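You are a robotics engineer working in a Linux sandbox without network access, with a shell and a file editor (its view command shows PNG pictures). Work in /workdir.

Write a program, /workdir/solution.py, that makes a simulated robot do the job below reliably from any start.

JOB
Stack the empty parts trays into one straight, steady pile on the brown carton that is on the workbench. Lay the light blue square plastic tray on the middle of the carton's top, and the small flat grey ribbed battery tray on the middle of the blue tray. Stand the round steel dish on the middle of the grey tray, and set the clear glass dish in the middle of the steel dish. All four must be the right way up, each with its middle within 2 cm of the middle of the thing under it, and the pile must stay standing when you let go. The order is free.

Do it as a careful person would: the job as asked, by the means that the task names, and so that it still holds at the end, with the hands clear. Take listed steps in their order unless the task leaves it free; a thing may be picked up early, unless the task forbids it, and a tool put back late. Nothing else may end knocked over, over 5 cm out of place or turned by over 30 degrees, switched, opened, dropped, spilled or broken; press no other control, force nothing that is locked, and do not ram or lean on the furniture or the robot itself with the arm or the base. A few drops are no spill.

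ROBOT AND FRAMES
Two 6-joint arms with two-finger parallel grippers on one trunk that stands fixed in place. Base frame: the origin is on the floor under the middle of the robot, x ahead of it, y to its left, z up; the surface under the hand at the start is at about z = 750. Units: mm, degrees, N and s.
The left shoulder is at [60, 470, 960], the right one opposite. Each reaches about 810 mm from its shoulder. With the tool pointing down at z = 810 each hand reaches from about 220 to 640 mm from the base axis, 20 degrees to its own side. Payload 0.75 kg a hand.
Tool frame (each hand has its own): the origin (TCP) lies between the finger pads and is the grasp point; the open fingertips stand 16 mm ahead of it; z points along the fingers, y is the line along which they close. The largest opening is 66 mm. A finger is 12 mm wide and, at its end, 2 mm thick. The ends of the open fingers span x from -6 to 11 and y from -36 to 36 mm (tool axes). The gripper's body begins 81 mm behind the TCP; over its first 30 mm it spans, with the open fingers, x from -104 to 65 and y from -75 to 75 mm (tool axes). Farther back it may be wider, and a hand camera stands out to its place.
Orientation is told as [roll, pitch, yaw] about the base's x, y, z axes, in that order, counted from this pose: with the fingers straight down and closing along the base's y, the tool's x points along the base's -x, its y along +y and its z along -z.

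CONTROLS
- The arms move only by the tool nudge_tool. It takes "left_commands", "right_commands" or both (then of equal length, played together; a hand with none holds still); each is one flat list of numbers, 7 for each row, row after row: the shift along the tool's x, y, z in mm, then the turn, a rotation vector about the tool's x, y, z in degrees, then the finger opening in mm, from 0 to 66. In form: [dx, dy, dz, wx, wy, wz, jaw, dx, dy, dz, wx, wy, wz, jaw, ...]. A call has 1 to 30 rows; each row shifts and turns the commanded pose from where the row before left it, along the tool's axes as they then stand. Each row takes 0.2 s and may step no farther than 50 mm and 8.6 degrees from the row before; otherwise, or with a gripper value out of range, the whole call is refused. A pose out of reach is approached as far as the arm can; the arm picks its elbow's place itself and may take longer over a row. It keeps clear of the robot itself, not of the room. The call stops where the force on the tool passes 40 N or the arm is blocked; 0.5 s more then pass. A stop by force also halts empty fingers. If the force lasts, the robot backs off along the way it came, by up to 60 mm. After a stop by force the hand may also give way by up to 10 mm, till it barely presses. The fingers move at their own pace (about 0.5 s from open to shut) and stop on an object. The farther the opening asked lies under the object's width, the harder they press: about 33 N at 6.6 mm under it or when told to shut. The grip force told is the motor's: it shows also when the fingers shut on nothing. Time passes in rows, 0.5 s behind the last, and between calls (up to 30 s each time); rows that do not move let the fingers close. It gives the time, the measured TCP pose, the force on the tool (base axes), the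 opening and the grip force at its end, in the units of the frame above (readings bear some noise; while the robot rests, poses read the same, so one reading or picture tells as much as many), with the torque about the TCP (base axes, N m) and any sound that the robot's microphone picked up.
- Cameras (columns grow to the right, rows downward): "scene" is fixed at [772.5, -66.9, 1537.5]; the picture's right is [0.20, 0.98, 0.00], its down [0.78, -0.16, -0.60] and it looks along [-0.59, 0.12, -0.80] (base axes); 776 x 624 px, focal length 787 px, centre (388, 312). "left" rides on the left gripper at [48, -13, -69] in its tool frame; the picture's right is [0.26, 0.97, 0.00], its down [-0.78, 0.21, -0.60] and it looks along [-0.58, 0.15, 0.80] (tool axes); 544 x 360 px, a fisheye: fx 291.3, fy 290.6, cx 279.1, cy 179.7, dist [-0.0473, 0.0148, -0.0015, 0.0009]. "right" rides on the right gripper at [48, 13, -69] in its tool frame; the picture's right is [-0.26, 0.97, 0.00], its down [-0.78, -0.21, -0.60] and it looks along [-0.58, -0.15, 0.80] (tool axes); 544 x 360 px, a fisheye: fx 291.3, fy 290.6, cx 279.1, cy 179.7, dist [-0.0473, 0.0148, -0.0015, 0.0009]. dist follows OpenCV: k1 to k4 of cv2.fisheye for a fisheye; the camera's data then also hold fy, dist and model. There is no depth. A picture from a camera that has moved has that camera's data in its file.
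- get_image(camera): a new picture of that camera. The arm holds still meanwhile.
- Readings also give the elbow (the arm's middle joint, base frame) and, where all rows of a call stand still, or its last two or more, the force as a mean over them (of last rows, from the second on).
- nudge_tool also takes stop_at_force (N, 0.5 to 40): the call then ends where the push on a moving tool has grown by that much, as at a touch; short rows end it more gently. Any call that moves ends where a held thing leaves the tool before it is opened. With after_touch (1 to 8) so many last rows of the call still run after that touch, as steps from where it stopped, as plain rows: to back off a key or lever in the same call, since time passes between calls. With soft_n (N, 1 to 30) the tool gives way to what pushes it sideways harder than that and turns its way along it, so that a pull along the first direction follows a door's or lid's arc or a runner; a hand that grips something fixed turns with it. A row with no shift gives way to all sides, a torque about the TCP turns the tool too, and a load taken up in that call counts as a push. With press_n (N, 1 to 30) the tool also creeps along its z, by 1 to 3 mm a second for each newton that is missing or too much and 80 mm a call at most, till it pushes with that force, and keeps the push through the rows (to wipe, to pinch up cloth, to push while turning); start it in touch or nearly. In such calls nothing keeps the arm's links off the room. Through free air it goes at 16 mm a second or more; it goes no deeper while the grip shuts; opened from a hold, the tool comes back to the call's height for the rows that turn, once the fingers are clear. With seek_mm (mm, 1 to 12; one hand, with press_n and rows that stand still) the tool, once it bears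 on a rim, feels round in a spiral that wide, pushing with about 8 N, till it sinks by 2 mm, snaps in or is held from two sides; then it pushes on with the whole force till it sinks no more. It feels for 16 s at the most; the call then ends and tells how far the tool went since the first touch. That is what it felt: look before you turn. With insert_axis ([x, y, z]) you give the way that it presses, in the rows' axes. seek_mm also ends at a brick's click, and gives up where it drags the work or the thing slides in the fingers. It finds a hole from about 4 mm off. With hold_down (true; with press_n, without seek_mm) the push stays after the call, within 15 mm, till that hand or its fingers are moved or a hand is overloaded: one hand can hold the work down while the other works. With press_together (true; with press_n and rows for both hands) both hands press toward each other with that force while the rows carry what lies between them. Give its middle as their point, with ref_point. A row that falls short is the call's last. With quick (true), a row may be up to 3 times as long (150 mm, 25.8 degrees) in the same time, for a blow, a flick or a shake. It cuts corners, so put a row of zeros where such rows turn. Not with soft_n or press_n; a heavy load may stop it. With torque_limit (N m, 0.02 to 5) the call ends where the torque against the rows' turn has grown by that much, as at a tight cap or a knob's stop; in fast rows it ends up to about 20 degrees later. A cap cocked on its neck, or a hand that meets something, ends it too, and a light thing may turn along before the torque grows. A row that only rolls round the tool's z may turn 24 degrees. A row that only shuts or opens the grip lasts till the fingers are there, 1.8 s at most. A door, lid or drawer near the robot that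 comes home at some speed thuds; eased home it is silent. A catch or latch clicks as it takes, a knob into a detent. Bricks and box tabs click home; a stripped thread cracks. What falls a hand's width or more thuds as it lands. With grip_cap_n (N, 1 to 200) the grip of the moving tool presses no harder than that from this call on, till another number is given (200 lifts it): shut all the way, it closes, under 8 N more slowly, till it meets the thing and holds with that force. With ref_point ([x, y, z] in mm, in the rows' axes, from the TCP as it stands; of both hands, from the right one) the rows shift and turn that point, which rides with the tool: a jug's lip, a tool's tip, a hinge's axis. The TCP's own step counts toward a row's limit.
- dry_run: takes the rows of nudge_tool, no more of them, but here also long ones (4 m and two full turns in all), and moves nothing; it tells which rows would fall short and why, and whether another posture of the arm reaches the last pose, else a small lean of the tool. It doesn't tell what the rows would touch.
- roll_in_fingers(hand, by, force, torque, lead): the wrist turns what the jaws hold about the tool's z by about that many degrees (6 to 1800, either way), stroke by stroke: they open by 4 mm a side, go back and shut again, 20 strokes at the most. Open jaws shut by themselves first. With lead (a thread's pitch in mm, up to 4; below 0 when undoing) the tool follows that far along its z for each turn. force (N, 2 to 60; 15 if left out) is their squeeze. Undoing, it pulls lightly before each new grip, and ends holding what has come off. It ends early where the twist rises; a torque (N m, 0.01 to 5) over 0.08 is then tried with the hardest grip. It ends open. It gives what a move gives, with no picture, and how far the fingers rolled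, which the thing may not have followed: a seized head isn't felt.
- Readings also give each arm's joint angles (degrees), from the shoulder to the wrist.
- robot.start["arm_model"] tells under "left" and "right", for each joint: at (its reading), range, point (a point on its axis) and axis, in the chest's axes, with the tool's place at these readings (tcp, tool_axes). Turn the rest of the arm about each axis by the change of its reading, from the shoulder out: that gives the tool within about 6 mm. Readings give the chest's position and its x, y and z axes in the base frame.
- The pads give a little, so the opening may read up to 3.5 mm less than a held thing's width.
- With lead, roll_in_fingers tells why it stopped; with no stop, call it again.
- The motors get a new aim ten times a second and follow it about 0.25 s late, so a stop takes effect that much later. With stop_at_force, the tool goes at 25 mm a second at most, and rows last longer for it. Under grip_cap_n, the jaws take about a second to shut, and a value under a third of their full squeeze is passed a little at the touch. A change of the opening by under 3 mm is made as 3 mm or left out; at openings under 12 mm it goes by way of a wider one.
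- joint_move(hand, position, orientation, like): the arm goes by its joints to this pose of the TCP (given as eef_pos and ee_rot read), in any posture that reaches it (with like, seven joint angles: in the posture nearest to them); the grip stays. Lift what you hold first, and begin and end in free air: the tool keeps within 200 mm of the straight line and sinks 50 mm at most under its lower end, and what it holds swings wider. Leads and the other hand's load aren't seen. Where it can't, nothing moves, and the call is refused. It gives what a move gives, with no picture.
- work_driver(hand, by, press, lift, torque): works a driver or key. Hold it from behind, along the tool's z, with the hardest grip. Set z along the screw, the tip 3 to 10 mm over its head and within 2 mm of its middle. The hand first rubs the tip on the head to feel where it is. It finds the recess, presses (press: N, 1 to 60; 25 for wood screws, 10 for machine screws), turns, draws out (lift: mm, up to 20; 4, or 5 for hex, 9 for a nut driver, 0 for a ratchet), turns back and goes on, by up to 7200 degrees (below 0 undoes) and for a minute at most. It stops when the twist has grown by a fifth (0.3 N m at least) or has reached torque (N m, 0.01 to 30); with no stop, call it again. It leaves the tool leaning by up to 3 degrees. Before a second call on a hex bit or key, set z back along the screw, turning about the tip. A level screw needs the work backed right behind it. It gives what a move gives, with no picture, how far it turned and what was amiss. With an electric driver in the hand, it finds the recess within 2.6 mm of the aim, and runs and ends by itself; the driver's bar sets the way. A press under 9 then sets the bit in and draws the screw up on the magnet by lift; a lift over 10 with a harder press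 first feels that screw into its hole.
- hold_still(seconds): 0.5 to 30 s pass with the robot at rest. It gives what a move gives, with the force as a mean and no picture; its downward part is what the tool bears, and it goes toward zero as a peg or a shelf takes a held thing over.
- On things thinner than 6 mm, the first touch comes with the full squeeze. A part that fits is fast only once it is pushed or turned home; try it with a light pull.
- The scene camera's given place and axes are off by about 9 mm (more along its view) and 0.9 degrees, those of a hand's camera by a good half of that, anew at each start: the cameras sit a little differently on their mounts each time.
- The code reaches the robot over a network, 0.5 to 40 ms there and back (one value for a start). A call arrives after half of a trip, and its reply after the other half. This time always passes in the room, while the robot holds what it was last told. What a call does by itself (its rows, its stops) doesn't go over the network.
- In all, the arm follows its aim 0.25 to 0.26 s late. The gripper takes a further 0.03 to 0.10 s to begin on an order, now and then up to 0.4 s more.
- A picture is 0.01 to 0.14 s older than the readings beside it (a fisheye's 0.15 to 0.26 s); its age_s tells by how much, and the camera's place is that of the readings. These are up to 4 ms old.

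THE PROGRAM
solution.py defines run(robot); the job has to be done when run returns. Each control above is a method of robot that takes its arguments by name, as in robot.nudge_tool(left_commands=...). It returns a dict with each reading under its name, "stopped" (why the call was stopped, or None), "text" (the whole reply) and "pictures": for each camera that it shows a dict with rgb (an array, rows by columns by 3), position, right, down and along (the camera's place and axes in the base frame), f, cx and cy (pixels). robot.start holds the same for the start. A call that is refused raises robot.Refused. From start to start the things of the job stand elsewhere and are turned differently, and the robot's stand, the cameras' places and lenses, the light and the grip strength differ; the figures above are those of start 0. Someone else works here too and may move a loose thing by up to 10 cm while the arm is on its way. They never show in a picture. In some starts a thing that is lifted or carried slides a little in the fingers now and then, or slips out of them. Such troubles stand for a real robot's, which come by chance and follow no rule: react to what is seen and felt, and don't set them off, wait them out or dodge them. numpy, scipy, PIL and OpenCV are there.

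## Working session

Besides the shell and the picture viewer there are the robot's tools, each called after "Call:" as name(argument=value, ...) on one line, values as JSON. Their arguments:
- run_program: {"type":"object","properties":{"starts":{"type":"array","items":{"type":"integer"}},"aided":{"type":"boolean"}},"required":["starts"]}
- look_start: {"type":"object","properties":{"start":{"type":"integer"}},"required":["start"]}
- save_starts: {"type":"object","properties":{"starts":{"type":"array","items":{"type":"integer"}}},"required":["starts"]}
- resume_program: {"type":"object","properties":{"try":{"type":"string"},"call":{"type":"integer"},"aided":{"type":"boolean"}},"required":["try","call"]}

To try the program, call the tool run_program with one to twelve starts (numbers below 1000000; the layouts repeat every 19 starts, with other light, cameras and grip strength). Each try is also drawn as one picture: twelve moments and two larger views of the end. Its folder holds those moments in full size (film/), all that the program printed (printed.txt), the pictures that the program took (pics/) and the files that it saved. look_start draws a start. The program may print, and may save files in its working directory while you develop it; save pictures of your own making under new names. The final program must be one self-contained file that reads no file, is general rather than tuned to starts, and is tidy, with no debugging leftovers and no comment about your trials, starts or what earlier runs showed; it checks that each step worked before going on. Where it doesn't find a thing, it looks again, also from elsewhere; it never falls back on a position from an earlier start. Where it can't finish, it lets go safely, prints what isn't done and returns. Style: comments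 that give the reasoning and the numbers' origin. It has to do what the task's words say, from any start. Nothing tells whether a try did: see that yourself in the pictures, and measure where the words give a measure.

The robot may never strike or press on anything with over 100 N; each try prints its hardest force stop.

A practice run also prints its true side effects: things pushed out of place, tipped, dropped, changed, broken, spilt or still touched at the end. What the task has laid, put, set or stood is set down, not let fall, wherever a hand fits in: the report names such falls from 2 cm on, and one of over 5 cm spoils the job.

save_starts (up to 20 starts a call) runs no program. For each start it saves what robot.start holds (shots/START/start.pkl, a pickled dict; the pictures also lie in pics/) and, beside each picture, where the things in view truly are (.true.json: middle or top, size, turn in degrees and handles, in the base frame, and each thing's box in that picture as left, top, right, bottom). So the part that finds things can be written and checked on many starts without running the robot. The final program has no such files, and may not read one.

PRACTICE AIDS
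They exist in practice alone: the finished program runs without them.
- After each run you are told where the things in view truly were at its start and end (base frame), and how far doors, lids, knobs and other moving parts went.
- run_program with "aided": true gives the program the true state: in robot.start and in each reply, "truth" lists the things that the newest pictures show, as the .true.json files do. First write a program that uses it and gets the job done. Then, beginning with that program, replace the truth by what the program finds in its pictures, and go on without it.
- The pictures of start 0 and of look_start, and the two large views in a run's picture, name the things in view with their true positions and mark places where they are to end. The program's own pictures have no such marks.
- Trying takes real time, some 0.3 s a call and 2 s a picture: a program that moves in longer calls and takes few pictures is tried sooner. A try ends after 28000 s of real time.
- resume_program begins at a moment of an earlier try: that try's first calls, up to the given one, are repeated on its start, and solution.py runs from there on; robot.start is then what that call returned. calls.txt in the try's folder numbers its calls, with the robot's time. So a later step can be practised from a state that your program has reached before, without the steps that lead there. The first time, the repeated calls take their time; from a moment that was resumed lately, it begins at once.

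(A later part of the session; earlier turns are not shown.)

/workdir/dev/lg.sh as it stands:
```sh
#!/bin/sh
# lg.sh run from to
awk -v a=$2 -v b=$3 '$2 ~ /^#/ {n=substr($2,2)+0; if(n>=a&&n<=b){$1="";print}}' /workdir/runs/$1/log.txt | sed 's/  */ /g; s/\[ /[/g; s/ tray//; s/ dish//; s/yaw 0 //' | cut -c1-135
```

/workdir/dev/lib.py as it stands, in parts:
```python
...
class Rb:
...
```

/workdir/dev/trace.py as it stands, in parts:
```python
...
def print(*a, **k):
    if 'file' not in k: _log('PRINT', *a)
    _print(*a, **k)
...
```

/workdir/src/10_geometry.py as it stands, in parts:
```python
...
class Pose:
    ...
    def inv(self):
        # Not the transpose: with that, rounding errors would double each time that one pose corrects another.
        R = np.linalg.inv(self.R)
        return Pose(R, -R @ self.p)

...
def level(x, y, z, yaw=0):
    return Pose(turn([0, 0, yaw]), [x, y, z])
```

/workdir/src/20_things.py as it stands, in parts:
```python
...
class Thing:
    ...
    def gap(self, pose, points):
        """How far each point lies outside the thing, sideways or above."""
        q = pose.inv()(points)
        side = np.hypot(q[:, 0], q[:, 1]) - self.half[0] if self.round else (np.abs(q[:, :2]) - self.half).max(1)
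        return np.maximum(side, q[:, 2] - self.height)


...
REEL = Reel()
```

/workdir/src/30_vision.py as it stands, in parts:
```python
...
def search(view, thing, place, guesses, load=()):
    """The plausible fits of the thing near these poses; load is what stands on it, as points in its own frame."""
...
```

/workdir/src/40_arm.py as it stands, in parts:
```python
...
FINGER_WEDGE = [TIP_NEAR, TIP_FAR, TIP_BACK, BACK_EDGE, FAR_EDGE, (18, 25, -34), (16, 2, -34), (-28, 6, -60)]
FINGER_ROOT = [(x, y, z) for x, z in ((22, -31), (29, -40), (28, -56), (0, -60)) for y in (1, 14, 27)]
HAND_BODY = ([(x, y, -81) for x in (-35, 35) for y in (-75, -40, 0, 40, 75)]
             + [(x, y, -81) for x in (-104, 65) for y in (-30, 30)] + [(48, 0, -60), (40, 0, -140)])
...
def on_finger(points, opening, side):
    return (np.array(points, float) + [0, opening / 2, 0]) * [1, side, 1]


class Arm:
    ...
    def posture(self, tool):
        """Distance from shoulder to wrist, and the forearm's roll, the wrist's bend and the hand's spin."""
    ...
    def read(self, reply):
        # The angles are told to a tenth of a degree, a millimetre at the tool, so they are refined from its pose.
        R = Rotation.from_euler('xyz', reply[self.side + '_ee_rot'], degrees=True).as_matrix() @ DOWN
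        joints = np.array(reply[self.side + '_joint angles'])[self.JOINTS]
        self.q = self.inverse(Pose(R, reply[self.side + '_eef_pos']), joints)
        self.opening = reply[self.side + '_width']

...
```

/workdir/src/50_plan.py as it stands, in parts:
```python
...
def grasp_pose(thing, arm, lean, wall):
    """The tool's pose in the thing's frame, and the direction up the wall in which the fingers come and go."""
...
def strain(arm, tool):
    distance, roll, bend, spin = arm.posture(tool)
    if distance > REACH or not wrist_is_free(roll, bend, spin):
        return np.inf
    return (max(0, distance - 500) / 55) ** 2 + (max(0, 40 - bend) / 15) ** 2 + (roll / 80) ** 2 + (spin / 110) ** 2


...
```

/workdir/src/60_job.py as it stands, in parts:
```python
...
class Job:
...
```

Call:
run_program(starts=[221,205,213,216,233,240], aided=true)

```text
start 221: the program ran to its end; ended at 2091 s after 955 calls; force stops 0; side effects: parts dish tipped; picture: runs/036_start221/film.png
truly, at the start (base frame, mm): board holder middle [400.0, 270.0, 797.0], turned 180.0 degrees; sensor board carton middle [332.0, 79.0, 775.0], turned -89.0 degrees; battery tray middle [283.0, -163.0, 754.0], turned 180.0 degrees; steel parts dish middle [333.0, -339.0, 763.0], turned -108.0 degrees; glass dish middle [286.0, 246.0, 766.0], turned -4.0 degrees; solder wire dispenser middle [486.0, -128.0, 758.0], turned 2.0 degrees; wire reel middle [400.0, 270.0, 770.0], turned 180.0 degrees; sensor board middle [570.0, -130.0, 756.0], turned -96.0 degrees; soldering iron cord middle [571.0, -338.0, 757.0]; soldering iron middle [677.0, -240.0, 794.0], turned -90.0 degrees; fume extractor switch middle [703.0, -163.0, 883.0], turned to -12.0 degrees (shut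 -12.0, open 12.0); controller board middle [570.0, 0.0, 758.0], turned -83.0 degrees; cross screwdriver middle [590.0, 185.0, 765.0], turned -175.0 degrees; soldering iron stand middle [705.0, -240.0, 779.0], turned 180.0 degrees; extractor rotor middle [728.0, -120.0, 815.0], turned to 0.0 degrees (shut 0.0, open 360.0); rechargeable battery middle [600.0, -440.0, 757.0], turned 180.0 degrees
truly, at the end (base frame, mm): board holder middle [333.0, 85.0, 807.0], turned 179.0 degrees; sensor board carton middle [332.0, 79.0, 775.0], turned -89.0 degrees; battery tray middle [333.0, 86.0, 813.0], turned 89.0 degrees; steel parts dish middle [317.0, 5.0, 788.0], turned -59.0 degrees; glass dish middle [285.0, 251.0, 766.0], turned -4.0 degrees; wire reel middle [400.0, 270.0, 770.0], turned 180.0 degrees; cartridge fuse middle [495.0, -500.0, 753.0], turned -11.0 degrees; cartridge fuse middle [495.0, -550.0, 753.0], turned -11.0 degrees; magnifying glass middle [570.0, 500.0, 759.0], turned -160.0 degrees; soldering iron cord middle [571.0, -338.0, 757.0]; rechargeable battery middle [600.0, -440.0, 757.0], turned 180.0 degrees; usb stick middle [538.0, -591.0, 754.0], turned -110.0 degrees; solder wire dispenser middle [486.0, -128.0, 758.0], turned 2.0 degrees; leather desk pad middle [374.0, -738.0, 751.0], turned -179.0 degrees; rechargeable battery middle [600.0, -600.0, 757.0], turned 180.0 degrees; rechargeable battery middle [580.0, -630.0, 757.0], turned 180.0 degrees
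truly, parts that move: fume extractor switch turns from -12 (shut) to 12 (open) degrees: -12 at the start, -12 to -12 on the way, -12 at the end; extractor rotor turns from 0 (shut) to 360 (open) degrees: 0 at the start, 0 to 0 on the way, 0 at the end; temperature knob turns from 0 (shut) to 240 (open) degrees: 0 at the start, 0 to 0 on the way, 0 at the end; soldering station switch turns from -12 (shut) to 12 (open) degrees: -12 at the start, -12 to -12 on the way, -12 at the end
Trouble: the left arm's move ended early (stopped in row 7 (left hand): the held thing left the tool; the commanded pose is now the measured one).
Trouble: injected.
Trouble: the blue tray is no longer under the hand.
Trouble: injected.
Trouble: the left arm's move ended early (stopped in row 1 (left hand): the held thing left the tool; the commanded pose is now the measured one).
Trouble: injected.
Trouble: injected.
Trouble: injected.
Trouble: the steel dish is not where it was last seen.
Trouble: the steel dish is not where it was last seen.
Trouble: the steel dish is nowhere to be seen.
Trouble: the steel dish is not where it was last seen.
Trouble: the steel dish is nowhere to be seen.
Trouble: the steel dish is not where it was last seen.
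Trouble: the steel dish is nowhere to be seen.
Trouble: the steel dish is nowhere to be seen.
Trouble: the steel dish is nowhere to be seen.
Not done: the steel dish is not on the middle of the grey tray.
Not done: the glass dish is not on the middle of the steel dish.

start 205: the program ran to its end; ended at 2810 s after 1249 calls; force stops 3, the hardest at 40 N; side effects: dish tipped; picture: runs/036_start205/film.png
truly, at the start (base frame, mm): board holder middle [450.0, 270.0, 797.0], turned 180.0 degrees; sensor board carton middle [459.0, 101.0, 775.0], turned 4.0 degrees; battery tray middle [437.0, -40.0, 754.0], turned 180.0 degrees; steel parts dish middle [458.0, -314.0, 763.0], turned -177.0 degrees; glass dish middle [307.0, 183.0, 766.0], turned -128.0 degrees; wire reel middle [450.0, 270.0, 770.0], turned 180.0 degrees; solder wire dispenser middle [536.0, -128.0, 758.0], turned 2.0 degrees; sensor board middle [620.0, -130.0, 756.0], turned -96.0 degrees; controller board middle [620.0, 0.0, 758.0], turned -83.0 degrees; cross screwdriver middle [640.0, 185.0, 765.0], turned -175.0 degrees; fume extractor switch middle [753.0, -163.0, 883.0], turned to -12.0 degrees (shut -12.0, open 12.0)
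truly, at the end (base frame, mm): board holder middle [458.0, 100.0, 807.0], turned -86.0 degrees; sensor board carton middle [460.0, 101.0, 775.0], turned 4.0 degrees; battery tray middle [459.0, 99.0, 813.0], turned -176.0 degrees; steel parts dish middle [460.0, 103.0, 830.0], turned -54.0 degrees; glass dish middle [428.0, 202.0, 789.0], turned -134.0 degrees; wire reel middle [455.0, 276.0, 770.0], turned -179.0 degrees; cartridge fuse middle [545.0, -500.0, 753.0], turned -11.0 degrees; cartridge fuse middle [545.0, -550.0, 753.0], turned -11.0 degrees; magnifying glass middle [620.0, 500.0, 759.0], turned -160.0 degrees; soldering iron cord middle [621.0, -338.0, 757.0]; solder wire dispenser middle [536.0, -128.0, 758.0], turned 2.0 degrees; usb stick middle [588.0, -591.0, 754.0], turned -110.0 degrees; rechargeable battery middle [650.0, -440.0, 757.0], turned 180.0 degrees; leather desk pad middle [424.0, -738.0, 751.0], turned -179.0 degrees; rechargeable battery middle [650.0, -600.0, 757.0], turned 180.0 degrees; rechargeable battery middle [630.0, -630.0, 757.0], turned 180.0 degrees
truly, parts that move: fume extractor switch turns from -12 (shut) to 12 (open) degrees: -12 at the start, -12 to -12 on the way, -12 at the end; extractor rotor turns from 0 (shut) to 360 (open) degrees: 0 at the start, 0 to 0 on the way, 0 at the end; temperature knob turns from 0 (shut) to 240 (open) degrees: 0 at the start, 0 to 0 on the way, 0 at the end; soldering station switch turns from -12 (shut) to 12 (open) degrees: -12 at the start, -12 to -12 on the way, -12 at the end
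Trouble: injected.
Trouble: injected.
Trouble: injected.
Trouble: injected.
Trouble: injected.
Trouble: the left arm's move ended early (stopped in row 2 (left hand): the force on the tool passed its limit at 40 N (the readings are from after the stop); the commanded pose is now the measured one).
Trouble: the glass dish is not where it was last seen.
Trouble: the glass dish is nowhere to be seen.
Trouble: the left arm's move ended early (stopped in row 2 (left hand): the force on the tool passed its limit at 40 N (the readings are from after the stop); the commanded pose is now the measured one).
Trouble: the glass dish is nowhere to be seen.
Trouble: the glass dish is nowhere to be seen.
Trouble: the glass dish is not where it was last seen.
Trouble: the left arm's move ended early (stopped in row 2 (left hand): the force on the tool passed its limit at 40 N (the readings are from after the stop); the commanded pose is now the measured one).
Trouble: the glass dish is nowhere to be seen.
Not done: the glass dish is not on the middle of the steel dish.

start 213: the program ran to its end; ended at 344 s after 172 calls; force stops 0; side effects: none; picture: runs/036_start213/film.png
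truly, at the start (base frame, mm): board holder middle [400.0, 370.0, 797.0], turned 180.0 degrees; sensor board carton middle [370.0, 130.0, 775.0], turned -102.0 degrees; battery tray middle [269.0, -7.0, 754.0], turned 180.0 degrees; steel parts dish middle [251.0, -191.0, 763.0], turned -163.0 degrees; glass dish middle [306.0, 264.0, 766.0], turned -14.0 degrees; wire reel middle [400.0, 370.0, 770.0], turned 180.0 degrees; solder wire dispenser middle [486.0, -28.0, 758.0], turned 2.0 degrees; sensor board middle [570.0, -30.0, 756.0], turned -96.0 degrees; controller board middle [570.0, 100.0, 758.0], turned -83.0 degrees; fume extractor switch middle [703.0, -63.0, 883.0], turned to -12.0 degrees (shut -12.0, open 12.0); soldering iron middle [677.0, -140.0, 794.0], turned -90.0 degrees; soldering iron cord middle [571.0, -238.0, 757.0]; cross screwdriver middle [590.0, 285.0, 765.0], turned -175.0 degrees; extractor rotor middle [728.0, -20.0, 815.0], turned to 0.0 degrees (shut 0.0, open 360.0); fume extractor middle [735.0, -20.0, 824.0], turned -90.0 degrees; magnifying glass middle [570.0, 600.0, 759.0], turned -160.0 degrees
truly, at the end (base frame, mm): board holder middle [371.0, 132.0, 807.0], turned -102.0 degrees; sensor board carton middle [370.0, 130.0, 775.0], turned -102.0 degrees; battery tray middle [365.0, 15.0, 754.0], turned 143.0 degrees; steel parts dish middle [251.0, -191.0, 763.0], turned -163.0 degrees; glass dish middle [305.0, 264.0, 766.0], turned -13.0 degrees; cartridge fuse middle [495.0, -400.0, 753.0], turned -11.0 degrees; cartridge fuse middle [495.0, -450.0, 753.0], turned -11.0 degrees; usb stick middle [539.0, -491.0, 754.0], turned -110.0 degrees; leather desk pad middle [374.0, -638.0, 751.0], turned -179.0 degrees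; rechargeable battery middle [600.0, -340.0, 757.0], turned 180.0 degrees; rechargeable battery middle [580.0, -530.0, 757.0], turned 180.0 degrees; rechargeable battery middle [600.0, -500.0, 757.0], turned 180.0 degrees; soldering iron cord middle [571.0, -238.0, 757.0]; debug adapter middle [416.0, -713.0, 766.0], turned -180.0 degrees; ribbon cable middle [414.0, -737.0, 766.0], turned to -0.0 degrees (shut 0.0, open 80.0); wire reel middle [400.0, 370.0, 770.0], turned -180.0 degrees
truly, parts that move: fume extractor switch turns from -12 (shut) to 12 (open) degrees: -12 at the start, -12 to -12 on the way, -12 at the end; extractor rotor turns from 0 (shut) to 360 (open) degrees: 0 at the start, 0 to 0 on the way, 0 at the end; ribbon cable turns from 0 (shut) to 80 (open) degrees: -0 at the start, -0 to -0 on the way, -0 at the end
Trouble: injected.
Trouble: injected.
Trouble: injected.
Trouble: neither arm can take the grey tray to the pile.
Trouble: neither arm can take the grey tray to the pile.
Trouble: neither arm can take the grey tray to the pile.
Trouble: neither arm can take the grey tray to the pile.
Trouble: neither arm can take the grey tray to the pile.
Trouble: neither arm can take the grey tray to the pile.
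Trouble: neither arm can take the grey tray to the pile.
Trouble: neither arm can take the grey tray to the pile.
Trouble: neither arm can take the grey tray to the pile.
Not done: the grey tray is not on the middle of the blue tray.
Not done: the steel dish is not on the middle of the grey tray.
Not done: the glass dish is not on the middle of the steel dish.

start 216: the program ran to its end; ended at 1427 s after 649 calls; force stops 6, the hardest at 40 N; side effects: dish tipped; picture: runs/036_start216/film.png
truly, at the start (base frame, mm): board holder middle [450.0, 320.0, 797.0], turned 180.0 degrees; sensor board carton middle [424.0, 33.0, 775.0], turned 2.0 degrees; battery tray middle [477.0, -158.0, 754.0], turned 180.0 degrees; steel parts dish middle [301.0, -91.0, 763.0], turned -86.0 degrees; glass dish middle [323.0, 282.0, 766.0], turned -69.0 degrees; wire reel middle [450.0, 320.0, 770.0], turned 180.0 degrees; solder wire dispenser middle [536.0, -78.0, 758.0], turned 2.0 degrees; sensor board middle [620.0, -80.0, 756.0], turned -96.0 degrees; cross screwdriver middle [640.0, 235.0, 765.0], turned -175.0 degrees; controller board middle [620.0, 50.0, 758.0], turned -83.0 degrees; soldering iron cord middle [621.0, -288.0, 757.0]; fume extractor switch middle [753.0, -113.0, 883.0], turned to -12.0 degrees (shut -12.0, open 12.0); soldering iron middle [727.0, -190.0, 794.0], turned -90.0 degrees; magnifying glass middle [620.0, 550.0, 759.0], turned -160.0 degrees
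truly, at the end (base frame, mm): board holder middle [424.0, 35.0, 807.0], turned -45.0 degrees; sensor board carton middle [424.0, 33.0, 775.0], turned 2.0 degrees; battery tray middle [416.0, 35.0, 813.0], turned 44.0 degrees; steel parts dish middle [416.0, 35.0, 830.0], turned 15.0 degrees; glass dish middle [495.0, 361.0, 787.0], turned -66.0 degrees; wire reel middle [450.0, 319.0, 770.0], turned 180.0 degrees; cartridge fuse middle [545.0, -450.0, 753.0], turned -11.0 degrees; cartridge fuse middle [545.0, -500.0, 753.0], turned -11.0 degrees; usb stick middle [589.0, -541.0, 754.0], turned -110.0 degrees; leather desk pad middle [424.0, -688.0, 751.0], turned -179.0 degrees; magnifying glass middle [620.0, 550.0, 759.0], turned -160.0 degrees; soldering iron cord middle [622.0, -290.0, 757.0]; rechargeable battery middle [650.0, -390.0, 757.0], turned 180.0 degrees; rechargeable battery middle [630.0, -580.0, 757.0], turned 180.0 degrees; rechargeable battery middle [650.0, -550.0, 757.0], turned 180.0 degrees; cross screwdriver middle [640.0, 235.0, 765.0], turned -175.0 degrees
truly, parts that move: fume extractor switch turns from -12 (shut) to 12 (open) degrees: -12 at the start, -12 to -12 on the way, -12 at the end; extractor rotor turns from 0 (shut) to 360 (open) degrees: 0 at the start, 0 to 0 on the way, 0 at the end; temperature knob turns from 0 (shut) to 240 (open) degrees: 0 at the start, 0 to 0 on the way, 0 at the end; soldering station switch turns from -12 (shut) to 12 (open) degrees: -12 at the start, -12 to -12 on the way, -12 at the end
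Trouble: injected.
Trouble: injected.
Trouble: the grey tray is no longer under the hand.
Trouble: injected.
Trouble: the grey tray is no longer under the hand.
Trouble: the grey tray is no longer under the hand.
Trouble: the grey tray is not where it was last seen.
Trouble: injected.
Trouble: injected.
Trouble: the right arm's move ended early (stopped in row 3 (right hand): the force on the tool passed its limit at 40 N (the readings are from after the stop); the commanded pose is now the measured one).
Trouble: the right arm's move ended early (stopped in row 2 (right hand): the force on the tool passed its limit at 40 N (the readings are from after the stop); the commanded pose is now the measured one).
Trouble: the glass dish is not where it was last seen.
Trouble: the right arm's move ended early (stopped in row 2 (right hand): the force on the tool passed its limit at 40 N (the readings are from after the stop); the commanded pose is now the measured one).
Trouble: the right arm's move ended early (stopped in row 2 (right hand): the force on the tool passed its limit at 40 N (the readings are from after the stop); the commanded pose is now the measured one).
Trouble: the glass dish is nowhere to be seen.
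Trouble: the right arm's move ended early (stopped in row 2 (right hand): the force on the tool passed its limit at 40 N (the readings are from after the stop); the commanded pose is now the measured one).
Trouble: the glass dish is not where it was last seen.
Trouble: the right arm's move ended early (stopped in row 2 (right hand): the force on the tool passed its limit at 40 N (the readings are from after the stop); the commanded pose is now the measured one).
Not done: the glass dish is not on the middle of the steel dish.

start 233: the program ran to its end; ended at 1217 s after 583 calls; force stops 0; side effects: none; picture: runs/036_start233/film.png
truly, at the start (base frame, mm): board holder middle [500.0, 220.0, 797.0], turned 180.0 degrees; sensor board carton middle [510.0, 65.0, 775.0], turned 5.0 degrees; battery tray middle [526.0, -162.0, 754.0], turned 180.0 degrees; steel parts dish middle [439.0, -372.0, 763.0], turned -169.0 degrees; glass dish middle [330.0, 103.0, 766.0], turned -79.0 degrees; wire reel middle [500.0, 220.0, 770.0], turned 180.0 degrees; cross screwdriver middle [690.0, 135.0, 765.0], turned -175.0 degrees; solder wire dispenser middle [586.0, -178.0, 758.0], turned 2.0 degrees; controller board middle [670.0, -50.0, 758.0], turned -83.0 degrees; antistatic brush middle [772.0, 60.0, 756.0], turned -172.0 degrees; sensor board middle [670.0, -180.0, 756.0], turned -96.0 degrees; magnifying glass middle [670.0, 450.0, 759.0], turned -160.0 degrees
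truly, at the end (base frame, mm): board holder middle [512.0, 63.0, 807.0], turned 139.0 degrees; sensor board carton middle [511.0, 65.0, 775.0], turned 4.0 degrees; battery tray middle [512.0, 62.0, 813.0], turned 49.0 degrees; steel parts dish middle [511.0, 61.0, 830.0], turned -33.0 degrees; glass dish middle [511.0, 61.0, 848.0], turned 42.0 degrees; wire reel middle [501.0, 220.0, 770.0], turned 180.0 degrees; cartridge fuse middle [595.0, -550.0, 753.0], turned -11.0 degrees; magnifying glass middle [670.0, 450.0, 759.0], turned -160.0 degrees; solder wire dispenser middle [586.0, -178.0, 758.0], turned 2.0 degrees; cartridge fuse middle [595.0, -600.0, 753.0], turned -11.0 degrees; soldering iron cord middle [671.0, -388.0, 757.0]
truly, parts that move: fume extractor switch turns from -12 (shut) to 12 (open) degrees: -12 at the start, -12 to -12 on the way, -12 at the end; extractor rotor turns from 0 (shut) to 360 (open) degrees: 0 at the start, 0 to 0 on the way, 0 at the end; temperature knob turns from 0 (shut) to 240 (open) degrees: 0 at the start, 0 to 0 on the way, 0 at the end; soldering station switch turns from -12 (shut) to 12 (open) degrees: -12 at the start, -12 to -12 on the way, -12 at the end
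Trouble: injected.
Trouble: the blue tray is no longer under the hand.
Trouble: the blue tray is no longer under the hand.
Trouble: injected.
Trouble: injected.
Trouble: the grey tray is no longer under the hand.
Trouble: injected.
Trouble: injected.
Trouble: the glass dish is no longer under the hand.
Trouble: the glass dish is no longer under the hand.
Trouble: the glass dish is not where it was last seen.
Trouble: the glass dish is not where it was last seen.
Trouble: the glass dish is nowhere to be seen.

start 240: the program ran to its end; ended at 682 s after 302 calls; force stops 0; side effects: none; picture: runs/036_start240/film.png
truly, at the start (base frame, mm): board holder middle [400.0, 270.0, 797.0], turned 180.0 degrees; sensor board carton middle [332.0, 79.0, 775.0], turned -89.0 degrees; battery tray middle [283.0, -163.0, 754.0], turned 180.0 degrees; steel parts dish middle [333.0, -339.0, 763.0], turned -108.0 degrees; glass dish middle [286.0, 246.0, 766.0], turned -4.0 degrees; solder wire dispenser middle [486.0, -128.0, 758.0], turned 2.0 degrees; wire reel middle [400.0, 270.0, 770.0], turned 180.0 degrees; sensor board middle [570.0, -130.0, 756.0], turned -96.0 degrees; controller board middle [570.0, 0.0, 758.0], turned -83.0 degrees; fume extractor switch middle [703.0, -163.0, 883.0], turned to -12.0 degrees (shut -12.0, open 12.0); cross screwdriver middle [590.0, 185.0, 765.0], turned -175.0 degrees; soldering iron cord middle [571.0, -338.0, 757.0]; soldering iron middle [677.0, -240.0, 794.0], turned -90.0 degrees
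truly, at the end (base frame, mm): board holder middle [332.0, 78.0, 807.0], turned -179.0 degrees; sensor board carton middle [331.0, 79.0, 775.0], turned -89.0 degrees; battery tray middle [315.0, -302.0, 779.0], turned 159.0 degrees; steel parts dish middle [333.0, -339.0, 763.0], turned -108.0 degrees; glass dish middle [286.0, 246.0, 766.0], turned -4.0 degrees; wire reel middle [400.0, 270.0, 770.0], turned 180.0 degrees; leather desk pad middle [374.0, -738.0, 751.0], turned -179.0 degrees; magnifying glass middle [570.0, 500.0, 759.0], turned -160.0 degrees; black test probe middle [310.0, -867.0, 756.0], turned -85.0 degrees; red test probe middle [281.0, -880.0, 756.0], turned -87.0 degrees; debug adapter middle [416.0, -813.0, 766.0], turned -180.0 degrees; blue hook-up wire middle [363.0, -884.0, 777.0]; red hook-up wire middle [367.0, -887.0, 780.0]; ribbon cable middle [414.0, -837.0, 766.0], turned to -0.0 degrees (shut 0.0, open 80.0); black hook-up wire middle [369.0, -887.0, 777.0]; orange hook-up wire middle [375.0, -889.0, 774.0]
truly, parts that move: fume extractor switch turns from -12 (shut) to 12 (open) degrees: -12 at the start, -12 to -12 on the way, -12 at the end; ribbon cable turns from 0 (shut) to 80 (open) degrees: 0 at the start, 0 to 0 on the way, -0 at the end; extractor rotor turns from 0 (shut) to 360 (open) degrees: 0 at the start, 0 to 0 on the way, 0 at the end; temperature knob turns from 0 (shut) to 240 (open) degrees: 0 at the start, 0 to 0 on the way, 0 at the end; soldering station switch turns from -12 (shut) to 12 (open) degrees: -12 at the start, -12 to -12 on the way, -12 at the end; ribbon cable turns from 0 (shut) to 80 (open) degrees: -0 at the start, -0 to -0 on the way, -0 at the end; ribbon cable turns from 0 (shut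) to 80 (open) degrees: -0.1 at the start, -0.1 to -0.1 on the way, -0.1 at the end; ribbon cable turns from 0 (shut) to 80 (open) degrees: -0 at the start, -0 to -0 on the way, -0 at the end
Trouble: injected.
Trouble: the left arm's move ended early (stopped in row 9 (left hand): the held thing left the tool; the commanded pose is now the measured one).
Trouble: injected.
Trouble: the grey tray is no longer under the hand.
Trouble: the grey tray is no longer under the hand.
Trouble: the grey tray is no longer under the hand.
Trouble: the grey tray is no longer under the hand.
Trouble: the grey tray is not where it was last seen.
Trouble: the grey tray is nowhere to be seen.
Trouble: the grey tray is no longer under the hand.
Trouble: the grey tray is no longer under the hand.
Trouble: the grey tray is no longer under the hand.
Not done: the grey tray is not on the middle of the blue tray.
Not done: the steel dish is not on the middle of the grey tray.
Not done: the glass dish is not on the middle of the steel dish.
```

```bash
cd /workdir; cat > dev/drops.py <<'E'
import sys,re,glob
for f in sorted(glob.glob(f'/workdir/runs/{sys.argv[1]}*/log.txt')):
    print('==',f.split('/')[-2]); L=open(f).read().splitlines()
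    idx=[i for i,l in enumerate(L) if 'INJECT' in l or 'left the tool' in l and 'PRINT' in l]
    for a,b in zip(idx,idx[1:]+[len(L)]):
        head=re.sub(r'\s+',' ',L[a])[:70]; out=[]
        for l in L[a+1:b]:
            m=re.search(r'sight (\w+) \w+ ([\d.]+) [\d.]+ z(\d+) err \[(.*?)\] yaw \S+ tilt ([\d.]+)/(\d+)',l)
            if m and len(out)<3: out.append('%s z%s t%s/%s e%.0f'%(m[2],m[3],m[5],m[6],sum(float(x)**2 for x in m[4].split())**.5))
            if 'jaw' in l and re.search(r'jaw (0|30) [1-9]',l) and not re.search(r'jaw 30 29',l): out.append('GRIP@'+l.split()[1]); break
        print(head,'|',' | '.join(out))
E
python3 dev/drops.py 036
```

```text
== 036_start205
 36 #22 PRINT INJECT drop blue tray on carton [395.3 90.9 806. ] | 0.71 z764 t24.9/32 e18 | 0.76 z782 t31.8/32 e5 | 0.71 z782 t30.9/32 e7 | GRIP@#45
 102 #50 PRINT INJECT drop blue tray on wire reel [410.3 230.8 806. ] | 0.61 z764 t24.3/25 e11 | 0.63 z764 t25.9/25 e6 | 0.61 z764 t25.7/25 e7 | GRIP@#79
 246 #117 PRINT INJECT drop grey tray on glass dish [341.5 238.4 788.  | 0.81 z764 t24.2/25 e15 | 0.81 z764 t25.5/25 e6 | 0.78 z764 t25.1/25 e6 | GRIP@#141
 301 #146 PRINT INJECT drop grey tray on carton [401. 60.7 820. ] | GRIP@#149
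 485 #253 PRINT INJECT drop glass dish on carton [448.5 188.3 822.5] | 0.60 z816 t2.4/54 e125 | 0.36 z816 t12.0/54 e106 | 0.41 z808 t2.9/54 e110
== 036_start213
 37 #22 PRINT INJECT drop blue tray on carton [341. 203.6 806. ] | 0.70 z800 t7.4/18 e24 | 0.80 z800 t17.1/18 e13 | 0.83 z800 t17.2/18 e13 | GRIP@#44
 102 #49 PRINT INJECT drop blue tray on glass dish [367.2 241.3 806. ] | 0.75 z764 t20.6/21 e17 | 0.78 z764 t21.4/21 e14 | 0.81 z764 t21.6/21 e13 | GRIP@#73
 215 #110 PRINT INJECT drop grey tray on carton [380. 62.3 820. ] | 0.61 z750 t1.6/0 e16 | 0.83 z750 t1.7/0 e17 | 0.80 z750 t1.9/0 e17
== 036_start216
 35 #20 PRINT INJECT drop blue tray on carton [354.7 20.5 806. ] | 0.54 z750 t1.7/0 e6 | 0.71 z750 t2.6/0 e6 | 0.72 z750 t0.8/0 e4 | GRIP@#42
 93 #47 PRINT INJECT drop blue tray on wire reel [403.5 283.7 796. ] | 0.57 z790 t7.6/8 e9 | 0.77 z782 t8.1/8 e3 | 0.76 z782 t8.1/8 e4 | GRIP@#69
 239 #119 PRINT INJECT drop grey tray on steel dish [ 317.4 -145.4 781 | 0.66 z764 t7.4/24 e7 | 0.63 z764 t22.6/24 e8 | 0.65 z764 t23.1/24 e7 | GRIP@#202
 487 #232 PRINT INJECT drop grey tray on carton [469.4 -56.7 820. ] | 0.76 z764 t14.2/14 e3 | 0.71 z764 t10.7/14 e7 | 0.72 z764 t11.3/14 e6 | GRIP@#257
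 632 #324 PRINT INJECT drop glass dish on wire reel [471.5 356.6 796.  | 0.63 z808 t2.0/45 e352 | 0.51 z750 t0.1/45 e629 | 0.43 z764 t3.5/45 e73
== 036_start221
 35 #21 PRINT Trouble: the left arm's move ended early (stopped in row | 0.69 z764 t1.4/0 e24 | 0.83 z790 t0.6/0 e8 | 0.86 z790 t0.5/0 e8 | GRIP@#41
 80 #46 PRINT INJECT drop blue tray on wire reel [362.6 233.7 806. ] | 0.66 z764 t6.9/7 e26 | 0.68 z782 t7.1/7 e9 | 0.71 z790 t6.6/7 e9 | GRIP@#85
 185 #90 PRINT INJECT drop blue tray on glass dish [316.6 197.7 806. ] | 0.61 z764 t15.8/26 e27 | 0.71 z764 t25.5/26 e10 | 0.72 z764 t25.5/26 e9 | GRIP@#113
 245 #116 PRINT Trouble: the left arm's move ended early (stopped in r | 0.62 z764 t16.0/25 e23 | 0.71 z764 t24.4/25 e9 | 0.74 z764 t24.6/25 e9 | GRIP@#137
 347 #175 PRINT INJECT drop grey tray on steel dish [ 315. -292.9 781. | 0.60 z764 t16.2/24 e16 | 0.67 z764 t23.5/24 e4 | 0.70 z764 t23.8/24 e4 | GRIP@#198
 407 #203 PRINT INJECT drop grey tray on steel dish [ 326.9 -281.6 781 | GRIP@#206
 520 #273 PRINT INJECT drop steel dish on carton [312.4 15.6 822.5] | 0.71 z808 t5.9/70 e72 | 0.51 z808 t11.3/70 e92 | 0.58 z808 t28.6/70 e93
== 036_start233
 32 #19 PRINT INJECT drop blue tray on glass dish [342.7 52.1 788. ] | 0.65 z764 t21.1/21 e11 | 0.73 z782 t20.4/21 e3 | 0.70 z782 t20.2/21 e3 | GRIP@#65
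 147 #71 PRINT INJECT drop blue tray on glass dish [377.3 62.2 806. ] | 0.72 z764 t21.6/22 e13 | 0.71 z764 t22.1/22 e8 | 0.76 z764 t22.4/22 e6 | GRIP@#95
 269 #138 PRINT INJECT drop grey tray on glass dish [319.5 158.7 788.  | 0.68 z782 t23.1/23 e23 | 0.85 z764 t22.5/23 e7 | 0.85 z764 t22.7/23 e6 | GRIP@#175
 402 #204 PRINT INJECT drop grey tray on steel dish [ 433.8 -443.2 781 | 0.62 z764 t33.8/0 e20 | 0.81 z750 t1.0/0 e4 | 0.81 z750 t1.1/0 e5 | GRIP@#226
 546 #295 PRINT INJECT drop glass dish on wire reel [452.1 204.3 796.  | 0.59 z808 t0.9/48 e169 | 0.41 z808 t8.7/48 e143 | 0.94 z764 t20.2/48 e15 | GRIP@#562
== 036_start240
 36 #23 PRINT INJECT drop blue tray on carton [428.4 107.9 806. ] | 0.58 z764 t32.7/33 e8 | 0.70 z764 t31.4/33 e15 | 0.73 z782 t32.1/33 e10 | GRIP@#46
 104 #51 PRINT Trouble: the left arm's move ended early (stopped in ro | 0.45 z750 t2.4/0 e7 | 0.68 z750 t0.5/0 e10 | 0.71 z750 t2.2/0 e11 | GRIP@#66
 202 #105 PRINT INJECT drop grey tray on steel dish [ 311.5 -299.9 781 | 0.56 z800 t32.7/0 e349 | 0.48 z750 t0.3/0 e346 | 0.51 z800 t3.8/0 e387
```

```bash
cd /workdir; python3 - <<'E'
import cv2,numpy as np,glob
ims=[]
for s in (221,205,216,240,213):
    im=cv2.imread(f'runs/036_start{s}/film.png')
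    ims.append(im[600:,70:570])
ims.append(np.zeros_like(ims[0]))
cv2.imwrite('/tmp/m.png',np.vstack([np.hstack(ims[:3]),np.hstack(ims[3:])]))
E
```

```text
(no output)
```

View /tmp/m.png

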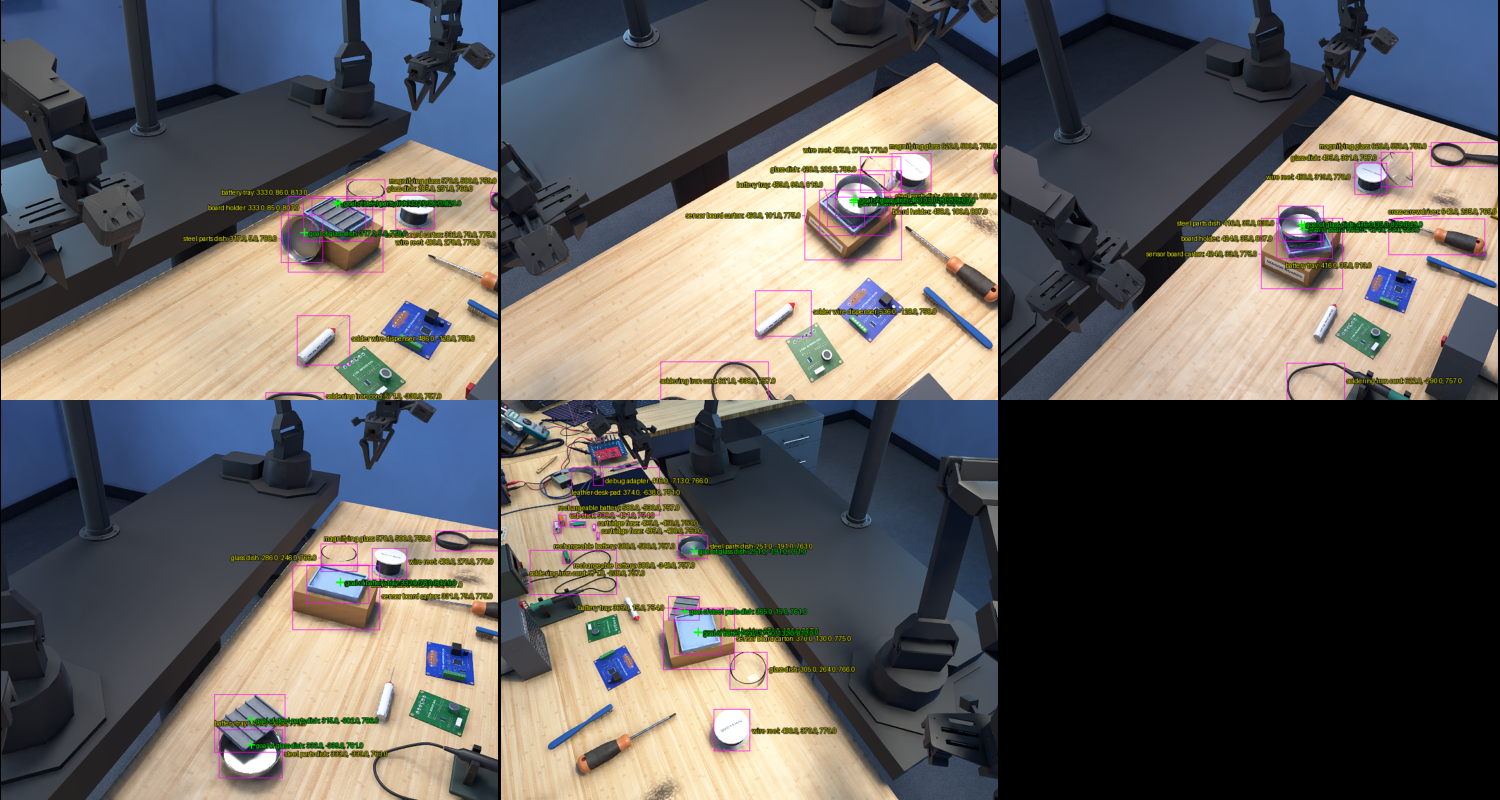

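```bash
cd /workdir; sh dev/lg.sh 036_start216 324 400 | grep -v "track [bg][lr][ue]\|PILE\|inspect_pile\|sight carton" | head -60
```

```text
 #324 PRINT INJECT drop glass on wire reel [471.5 356.6 796. ]
 #325 jaw 26.1 26.2 0.3 bias [0.9 0. -0.2 -2.1 1.2 -1.2]
 #327 jaw 0 0.0 25.2 bias [0.9 0. -0.2 -2.1 1.2 -1.2]
 #327 PRINT Trouble: injected.
 #327 find
 #328 move [-0.4 0.4 -2.1 0. 0.2 0.1]
 #330 sight glass 0.63 1.00 z808 err [-76. -342. 38.] tilt 2.0/45 | 0.62 1.00 z816 err [-72. -349.9 46.7] yaw 0 tilt 1.0/45
 #332 sight glass 0.51 0.86 z750 err [54.9 -626.5 -9.8] tilt 0.1/45 | 0.40 1.00 z750 err [62.4 -568.5 -22. ] yaw 0 tilt 0.3/45
 #334 sight glass 0.43 1.00 z764 err [-61.1 -39.8 -7.7] tilt 3.5/45 | 0.42 1.00 z782 err [-74.5 -55.4 10.4] yaw 0 tilt 3.9/45
 #336 sight glass 0.47 0.89 z782 err [0. 117.8 9.5] tilt 9.1/45 | 0.40 1.00 z782 err [14.9 104.5 8.9] yaw 0 tilt 9.0/45
 #338 sight glass 0.58 1.00 z808 err [-79.2 -321.4 28.1] tilt 1.8/45 | 0.46 1.00 z808 err [-83. -314.7 33.9] yaw 0 tilt 1.0/45
 #340 sight glass 0.41 1.00 z750 err [60.3 -569. -24.2] tilt 0.3/45 | 0.44 0.83 z750 err [68.3 -624. -13.4] yaw 0 tilt 0.1/45
 #342 sight glass 0.45 1.00 z764 err [-60. -38.1 -8.5] tilt 3.5/45 | 0.43 1.00 z764 err [-11.4 10.1 -10.1] yaw 0 tilt 13.2/45
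 #344 sight glass 0.63 1.00 z750 err [38. -628.4 -16.1] tilt 0.2/45 | 0.63 1.00 z750 err [33.2 -621.4 -12.4] yaw 0 tilt 0.1/45
 #347 sight glass 0.57 0.82 z750 err [69.1 -687.6 -24.2] tilt 0.1/45 | 0.37 0.57 z750 err [195. -703.7 -18.3] yaw 0 tilt 0.1/45
 #349 sight glass 0.54 1.00 z750 err [61. -680.3 -13. ] tilt 0.2/45 | 0.38 0.77 z750 err [77. -576.6 -21.8] yaw 0 tilt 0.1/45
 #352 sight glass 0.63 1.00 z750 err [44.7 -626.4 -21.4] tilt 0.4/45 | 0.63 1.00 z750 err [40.1 -618.4 -18.1] yaw 0 tilt 0.2/45
 #355 sight glass 0.69 0.74 z750 err [66.1 -682.6 -22.1] tilt 0.3/45
 #357 sight glass 0.49 1.00 z750 err [72. -694.3 -23.3] tilt 0.2/45 | 0.36 0.50 z750 err [81.2 -590.2 -22. ] yaw 0 tilt 0.0/45
 #358 move [0.4 0.3 2.3 0.2 -0.5 -0.2]
 #360 sight glass 0.53 1.00 z750 err [66.4 -685.3 -14.5] tilt 0.2/45 | 0.40 0.77 z750 err [85.9 -579.8 -30.6] yaw 0 tilt 0.1/45
 #363 sight glass 0.56 0.92 z750 err [49.8 -625.3 -12.1] tilt 0.2/45 | 0.55 0.94 z750 err [46.2 -618.1 -8.3] yaw 0 tilt 0.1/45
 #365 sight glass 0.44 1.00 z764 err [-60.7 -39.8 -7.5] tilt 2.6/45 | 0.48 1.00 z808 err [-83.9 -323.9 23. ] yaw 0 tilt 3.1/45
 #368 sight glass 0.74 0.41 z764 err [51.3 -50.7 -17.7] tilt 29.8/45 | 0.63 0.50 z782 err [43.1 -91.1 4.5] yaw 0 tilt 31.9/45
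 #369 force [-17.8, -29.7, 1.5]
 #369 move [-50.1 -88.3 -15.8 -1.1 -0.6 0.1]
 #370 move [-48.1 -82.6 -2.8 -0.1 -1.3 0.3]
 #371 sight glass 0.49 1.00 z764 err [79.9 10. -10. ] tilt 12.4/45 | 0.46 1.00 z764 err [71.2 -2.8 -6.8] yaw 0 tilt 12.3/45
 #373 STOPPED stopped in row 3 (right hand): the force on the tool passed its limit at 40 N (the readings are from after the stop); the
 #373 PRINT Trouble: the right arm's move ended early (stopped in row 3 (right hand): the force on the tool passed its limit at 40 N (t
 #373 find
 #375 sight glass 0.64 1.00 z808 err [-76.8 -340.6 36.6] tilt 2.4/45 | 0.63 1.00 z816 err [-72.9 -348.4 45. ] yaw 0 tilt 1.5/45
 #377 sight glass 0.48 0.88 z750 err [54.9 -624.4 -9.4] tilt 0.1/45 | 0.40 1.00 z750 err [62.2 -569.1 -22.5] yaw 0 tilt 0.3/45
 #378 move [0.2 0.8 -10.6 1. 1. 0.3]
 #379 sight glass 0.42 1.00 z764 err [-60.9 -39.4 -7.8] tilt 4.2/45 | 0.45 0.76 z782 err [-30.3 -12.3 10.3] yaw 0 tilt 13.7/45
 #381 sight glass 0.45 0.92 z782 err [-0.7 116.9 9.8] tilt 9.0/45 | 0.40 1.00 z782 err [12.8 102.5 9.1] yaw 0 tilt 11.1/45
 #383 sight glass 0.58 1.00 z808 err [-79.4 -323.8 26.8] tilt 2.5/45 | 0.49 0.93 z831 err [-103.4 -290.5 60.4] yaw 0 tilt 5.5/45
 #385 sight glass 0.40 1.00 z750 err [60.2 -568.5 -25.7] tilt 0.4/45 | 0.44 0.87 z750 err [59.2 -615.7 -10.1] yaw 0 tilt 0.3/45
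 #387 sight glass 0.44 1.00 z764 err [-60.3 -38.9 -7.7] tilt 2.7/45 | 0.42 1.00 z764 err [-10. 10.5 -10.9] yaw 0 tilt 11.1/45
 #389 sight glass 0.64 1.00 z750 err [35.9 -625.5 -14.8] tilt 0.1/45 | 0.64 1.00 z750 err [30.8 -617.9 -10.8] yaw 0 tilt 0.2/45
 #392 sight glass 0.60 0.84 z750 err [69.4 -687.5 -23.4] tilt 0.1/45
 #394 sight glass 0.54 1.00 z750 err [62. -679. -13.1] tilt 0.2/45 | 0.36 0.79 z750 err [77.5 -575.1 -21.2] yaw 0 tilt 0.1/45
 #397 sight glass 0.71 1.00 z831 err [-52.9 -390.6 66.3] tilt 22.7/45 | 0.70 1.00 z831 err [-59.4 -381.6 70.4] yaw 0 tilt 22.6/45
 #400 sight glass 0.57 0.52 z782 err [47.2 -92.6 5. ] tilt 31.0/45 | 0.51 0.79 z808 err [-82.5 -319.8 24.3] yaw 0 tilt 2.4/45
```

```bash
cd /workdir; sh dev/lg.sh 036_start213 110 124; cat dev/lib.py | head -30; grep -h "sight glass" runs/035_start{205,213,216,233}/log.txt runs/033*/log.txt | grep -v z750 | cut -c1-100 | sed 's/  */ /g' | head -40
```

```text
 #110 PRINT INJECT drop grey on carton [380. 62.3 820. ]
 #111 jaw 65.8 66.0 0.0 bias [-1.5 -0.4 -0.3 4.2 -2.8 0.5]
 #113 jaw 30 29.9 0.1 bias [-1.5 -0.4 -0.3 4.2 -2.8 0.5]
 #113 PRINT Trouble: injected.
 #113 find
 #115 sight grey 0.61 1.00 z750 err [12.2 9.6 -5.5] tilt 1.6/0 | 0.58 1.00 z764 err [15.6 21.8 8.7] yaw -0 tilt 4.8/0
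 #117 sight grey 0.83 1.00 z750 err [17. -3.6 1.5] tilt 1.7/0 | 0.52 0.95 z750 err [5.9 -21.8 -1.5] yaw 0 tilt 0.8/0
 #118 PLAN grey NONE
 #118 inspect_pile
 #120 sight carton 0.83 0.60 z750 err [13.8 -1.5 0.9] yaw 1 tilt 0.6/0 | 0.59 0.73 z750 err [2.6 -21.2 3.5] yaw -90 tilt 1.0/0
 #120 track blue 0.78 1.00 s0 [-0.1 0.3 0.8 -0.1 0.2 0.2] err [13.1 -1.4 0.8] tilt 0.2/0 sp0.7
 #120 PILE carto [370. 130. 750.] t0 blue [371. 132. 800.] t0
 #122 sight grey 0.80 1.00 z750 err [16.8 -3.9 0.2] tilt 1.9/0 | 0.48 1.00 z750 err [5.3 -21.2 -1.7] yaw 0 tilt 1.0/0
 #123 PLAN grey NONE
 #123 PRINT Trouble: neither arm can take the grey to the pile.
 #124 PLAN grey NONE
 #124 inspect_pile
import glob,pickle,json,time,sys
exec(''.join(open(f).read() for f in sorted(glob.glob('/workdir/src/*.py'))))
np.set_printoptions(precision=2,suppress=True,linewidth=200)
NAME={BLUE:'board holder',GREY:'battery tray',STEEL:'steel parts dish',GLASS:'glass dish',CARTON:'sensor board carton',REEL:'wire reel'}
class Rb:
    def __init__(s,n): s.start=pickle.load(open(f'/workdir/shots/{n}/start.pkl','rb'))
def truth(n):
    T={t['name']:t for c in('left','right','scene') for t in json.load(open(f'/workdir/shots/{n}/pics/000_{c}.true.json'))['things']}
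    return {k:level(*T[v]['centre'][:2],T[v]['foot_top_z'][0],T[v]['yaw']) for k,v in NAME.items() if v in T}
 317 #213 sight glass dish 0.88 1.00 z831 err [-0.2 3.8 2.7] yaw 0 tilt 10.7/10 | 0.83 1.00 z8
 321 #215 sight glass dish 0.80 1.00 z831 err [ 3.3 -4.1 0.4] yaw 0 tilt 9.7/10 | 0.36 1.00 z83
 324 #217 sight glass dish 0.78 1.00 z831 err [ 3. -4. 0.3] yaw 0 tilt 9.6/10 | 0.38 1.00 z83
 329 #221 sight glass dish 0.79 1.00 z831 err [ 3.7 -4.6 0.7] yaw 0 tilt 9.6/10 | 0.46 1.00 z80
 331 #223 sight glass dish 0.78 1.00 z831 err [ 3.1 -4. 0.5] yaw 0 tilt 9.5/10 | 0.53 1.00 z80
 341 #224 sight glass dish 0.87 1.00 z831 err [12.4 12.5 -3. ] yaw 0 tilt 3.9/5 | 0.87 1.00 z816
 346 #226 sight glass dish 0.80 1.00 z831 err [14.8 2.7 -1. ] yaw 0 tilt 3.5/5 | 0.42 1.00 z831
 348 #228 sight glass dish 0.82 1.00 z831 err [14.8 3.5 -0.9] yaw 0 tilt 3.7/5 | 0.43 1.00 z808
 354 #232 sight glass dish 0.82 1.00 z831 err [15.4 3.4 -0.8] yaw 0 tilt 3.7/5 | 0.48 1.00 z831
 356 #234 sight glass dish 0.81 1.00 z831 err [14.7 4.1 -0.5] yaw 0 tilt 4.0/5 | 0.56 1.00 z808
 305 #202 sight glass dish 0.86 1.00 z831 err [-4.6 -1.5 0. ] yaw 0 tilt 4.8/4 | 0.84 1.00 z816
 310 #204 sight glass dish 0.85 1.00 z831 err [-3.7 0. 0.7] yaw 0 tilt 4.0/4 | 0.53 1.00 z808
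 312 #206 sight glass dish 0.85 1.00 z831 err [-4.1 0.8 0.4] yaw 0 tilt 4.0/4 | 0.55 1.00 z808
 319 #210 sight glass dish 0.82 1.00 z831 err [-3. 0.7 0.6] yaw 0 tilt 4.0/4 | 0.42 1.00 z808
 321 #212 sight glass dish 0.83 1.00 z831 err [-3.7 0.6 0.8] yaw 0 tilt 3.7/4 | 0.54 1.00 z808
 291 #193 sight glass dish 0.79 1.00 z830 err [-6.8 2. -4.7] yaw 0 tilt 0.5/0 | 0.75 1.00 z816
 294 #195 sight glass dish 0.81 1.00 z830 err [-5.4 -0.6 1.1] yaw 0 tilt 0.7/0 | 0.49 1.00 z808
 300 #199 sight glass dish 0.85 1.00 z830 err [-5.9 0.7 1. ] yaw 0 tilt 0.9/0 | 0.49 1.00 z816
 389 #271 sight glass dish 0.61 1.00 z830 err [ 5.9 -1. -3. ] yaw 0 tilt 0.8/6 | 0.35 1.00 z816
 364 #256 sight glass dish 0.75 1.00 z831 err [-1.4 -0.9 0. ] yaw 0 tilt 0.3/1 | 0.37 1.00 z831
```

```bash
cd /workdir; cat > /tmp/c.py <<'E'
exec(open('/workdir/dev/lib.py').read())
job=Job(Rb(213)); W={CARTON:level(384,128.5,750,-101),BLUE:level(384,130.6,800,-102),GREY:level(382,11,750,143),STEEL:level(251,-191,750),GLASS:level(305,264,750),REEL:level(400,370,750)}
for arm in job.arms:
  for lean in (5,22,41):
    for wall in (0,180):
        g,_=grasp_pose(GREY,arm,lean,wall); t=W[GREY]@g
        pts=t(np.vstack([HAND_BODY,*(on_finger(FINGER_WEDGE+FINGER_ROOT,60,s) for s in (1,-1))]))
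        gp=np.minimum(CARTON.gap(W[CARTON],pts),BLUE.gap(W[BLUE],pts)); i=gp.argmin()
        print(arm.side,lean,wall,np.round(arm.posture(t)),'%.1f'%strain(arm,t),'gap %.1f'%gp[i],t.inv()(pts[i]))
E
python3 /tmp/c.py
```

```text
left 5 0 [589.  -1.  82. 163.] inf gap 21.3 [  0. -57. -60.]
left 5 180 [532.   2.  57. -20.] 0.4 gap -5.3 [ 29.  57. -40.]
left 22 0 [648.  -6. 111. 163.] inf gap 28.0 [  0. -57. -60.]
left 22 180 [475.  15.  31. -33.] 0.5 gap -10.9 [ 29.  57. -40.]
left 41 0 [707. -12. 127. 162.] inf gap 34.8 [ 22. -57. -31.]
left 41 180 [ 420.   90.   16. -109.] inf gap -18.0 [ 28.  57. -56.]
right 5 0 [578.   5.  73. -91.] inf gap 21.3 [  0. -57. -60.]
right 5 180 [581.  -5.  75.  97.] inf gap -5.3 [ 29.  57. -40.]
right 22 0 [ 581.   23.   77. -102.] inf gap 28.0 [  0. -57. -60.]
right 22 180 [591. -22.  82. 106.] inf gap -10.9 [ 29.  57. -40.]
right 41 0 [ 591.   40.   85. -109.] inf gap 34.8 [ 22. -57. -31.]
right 41 180 [608. -39.  99. 106.] inf gap -18.0 [ 28.  57. -56.]
```

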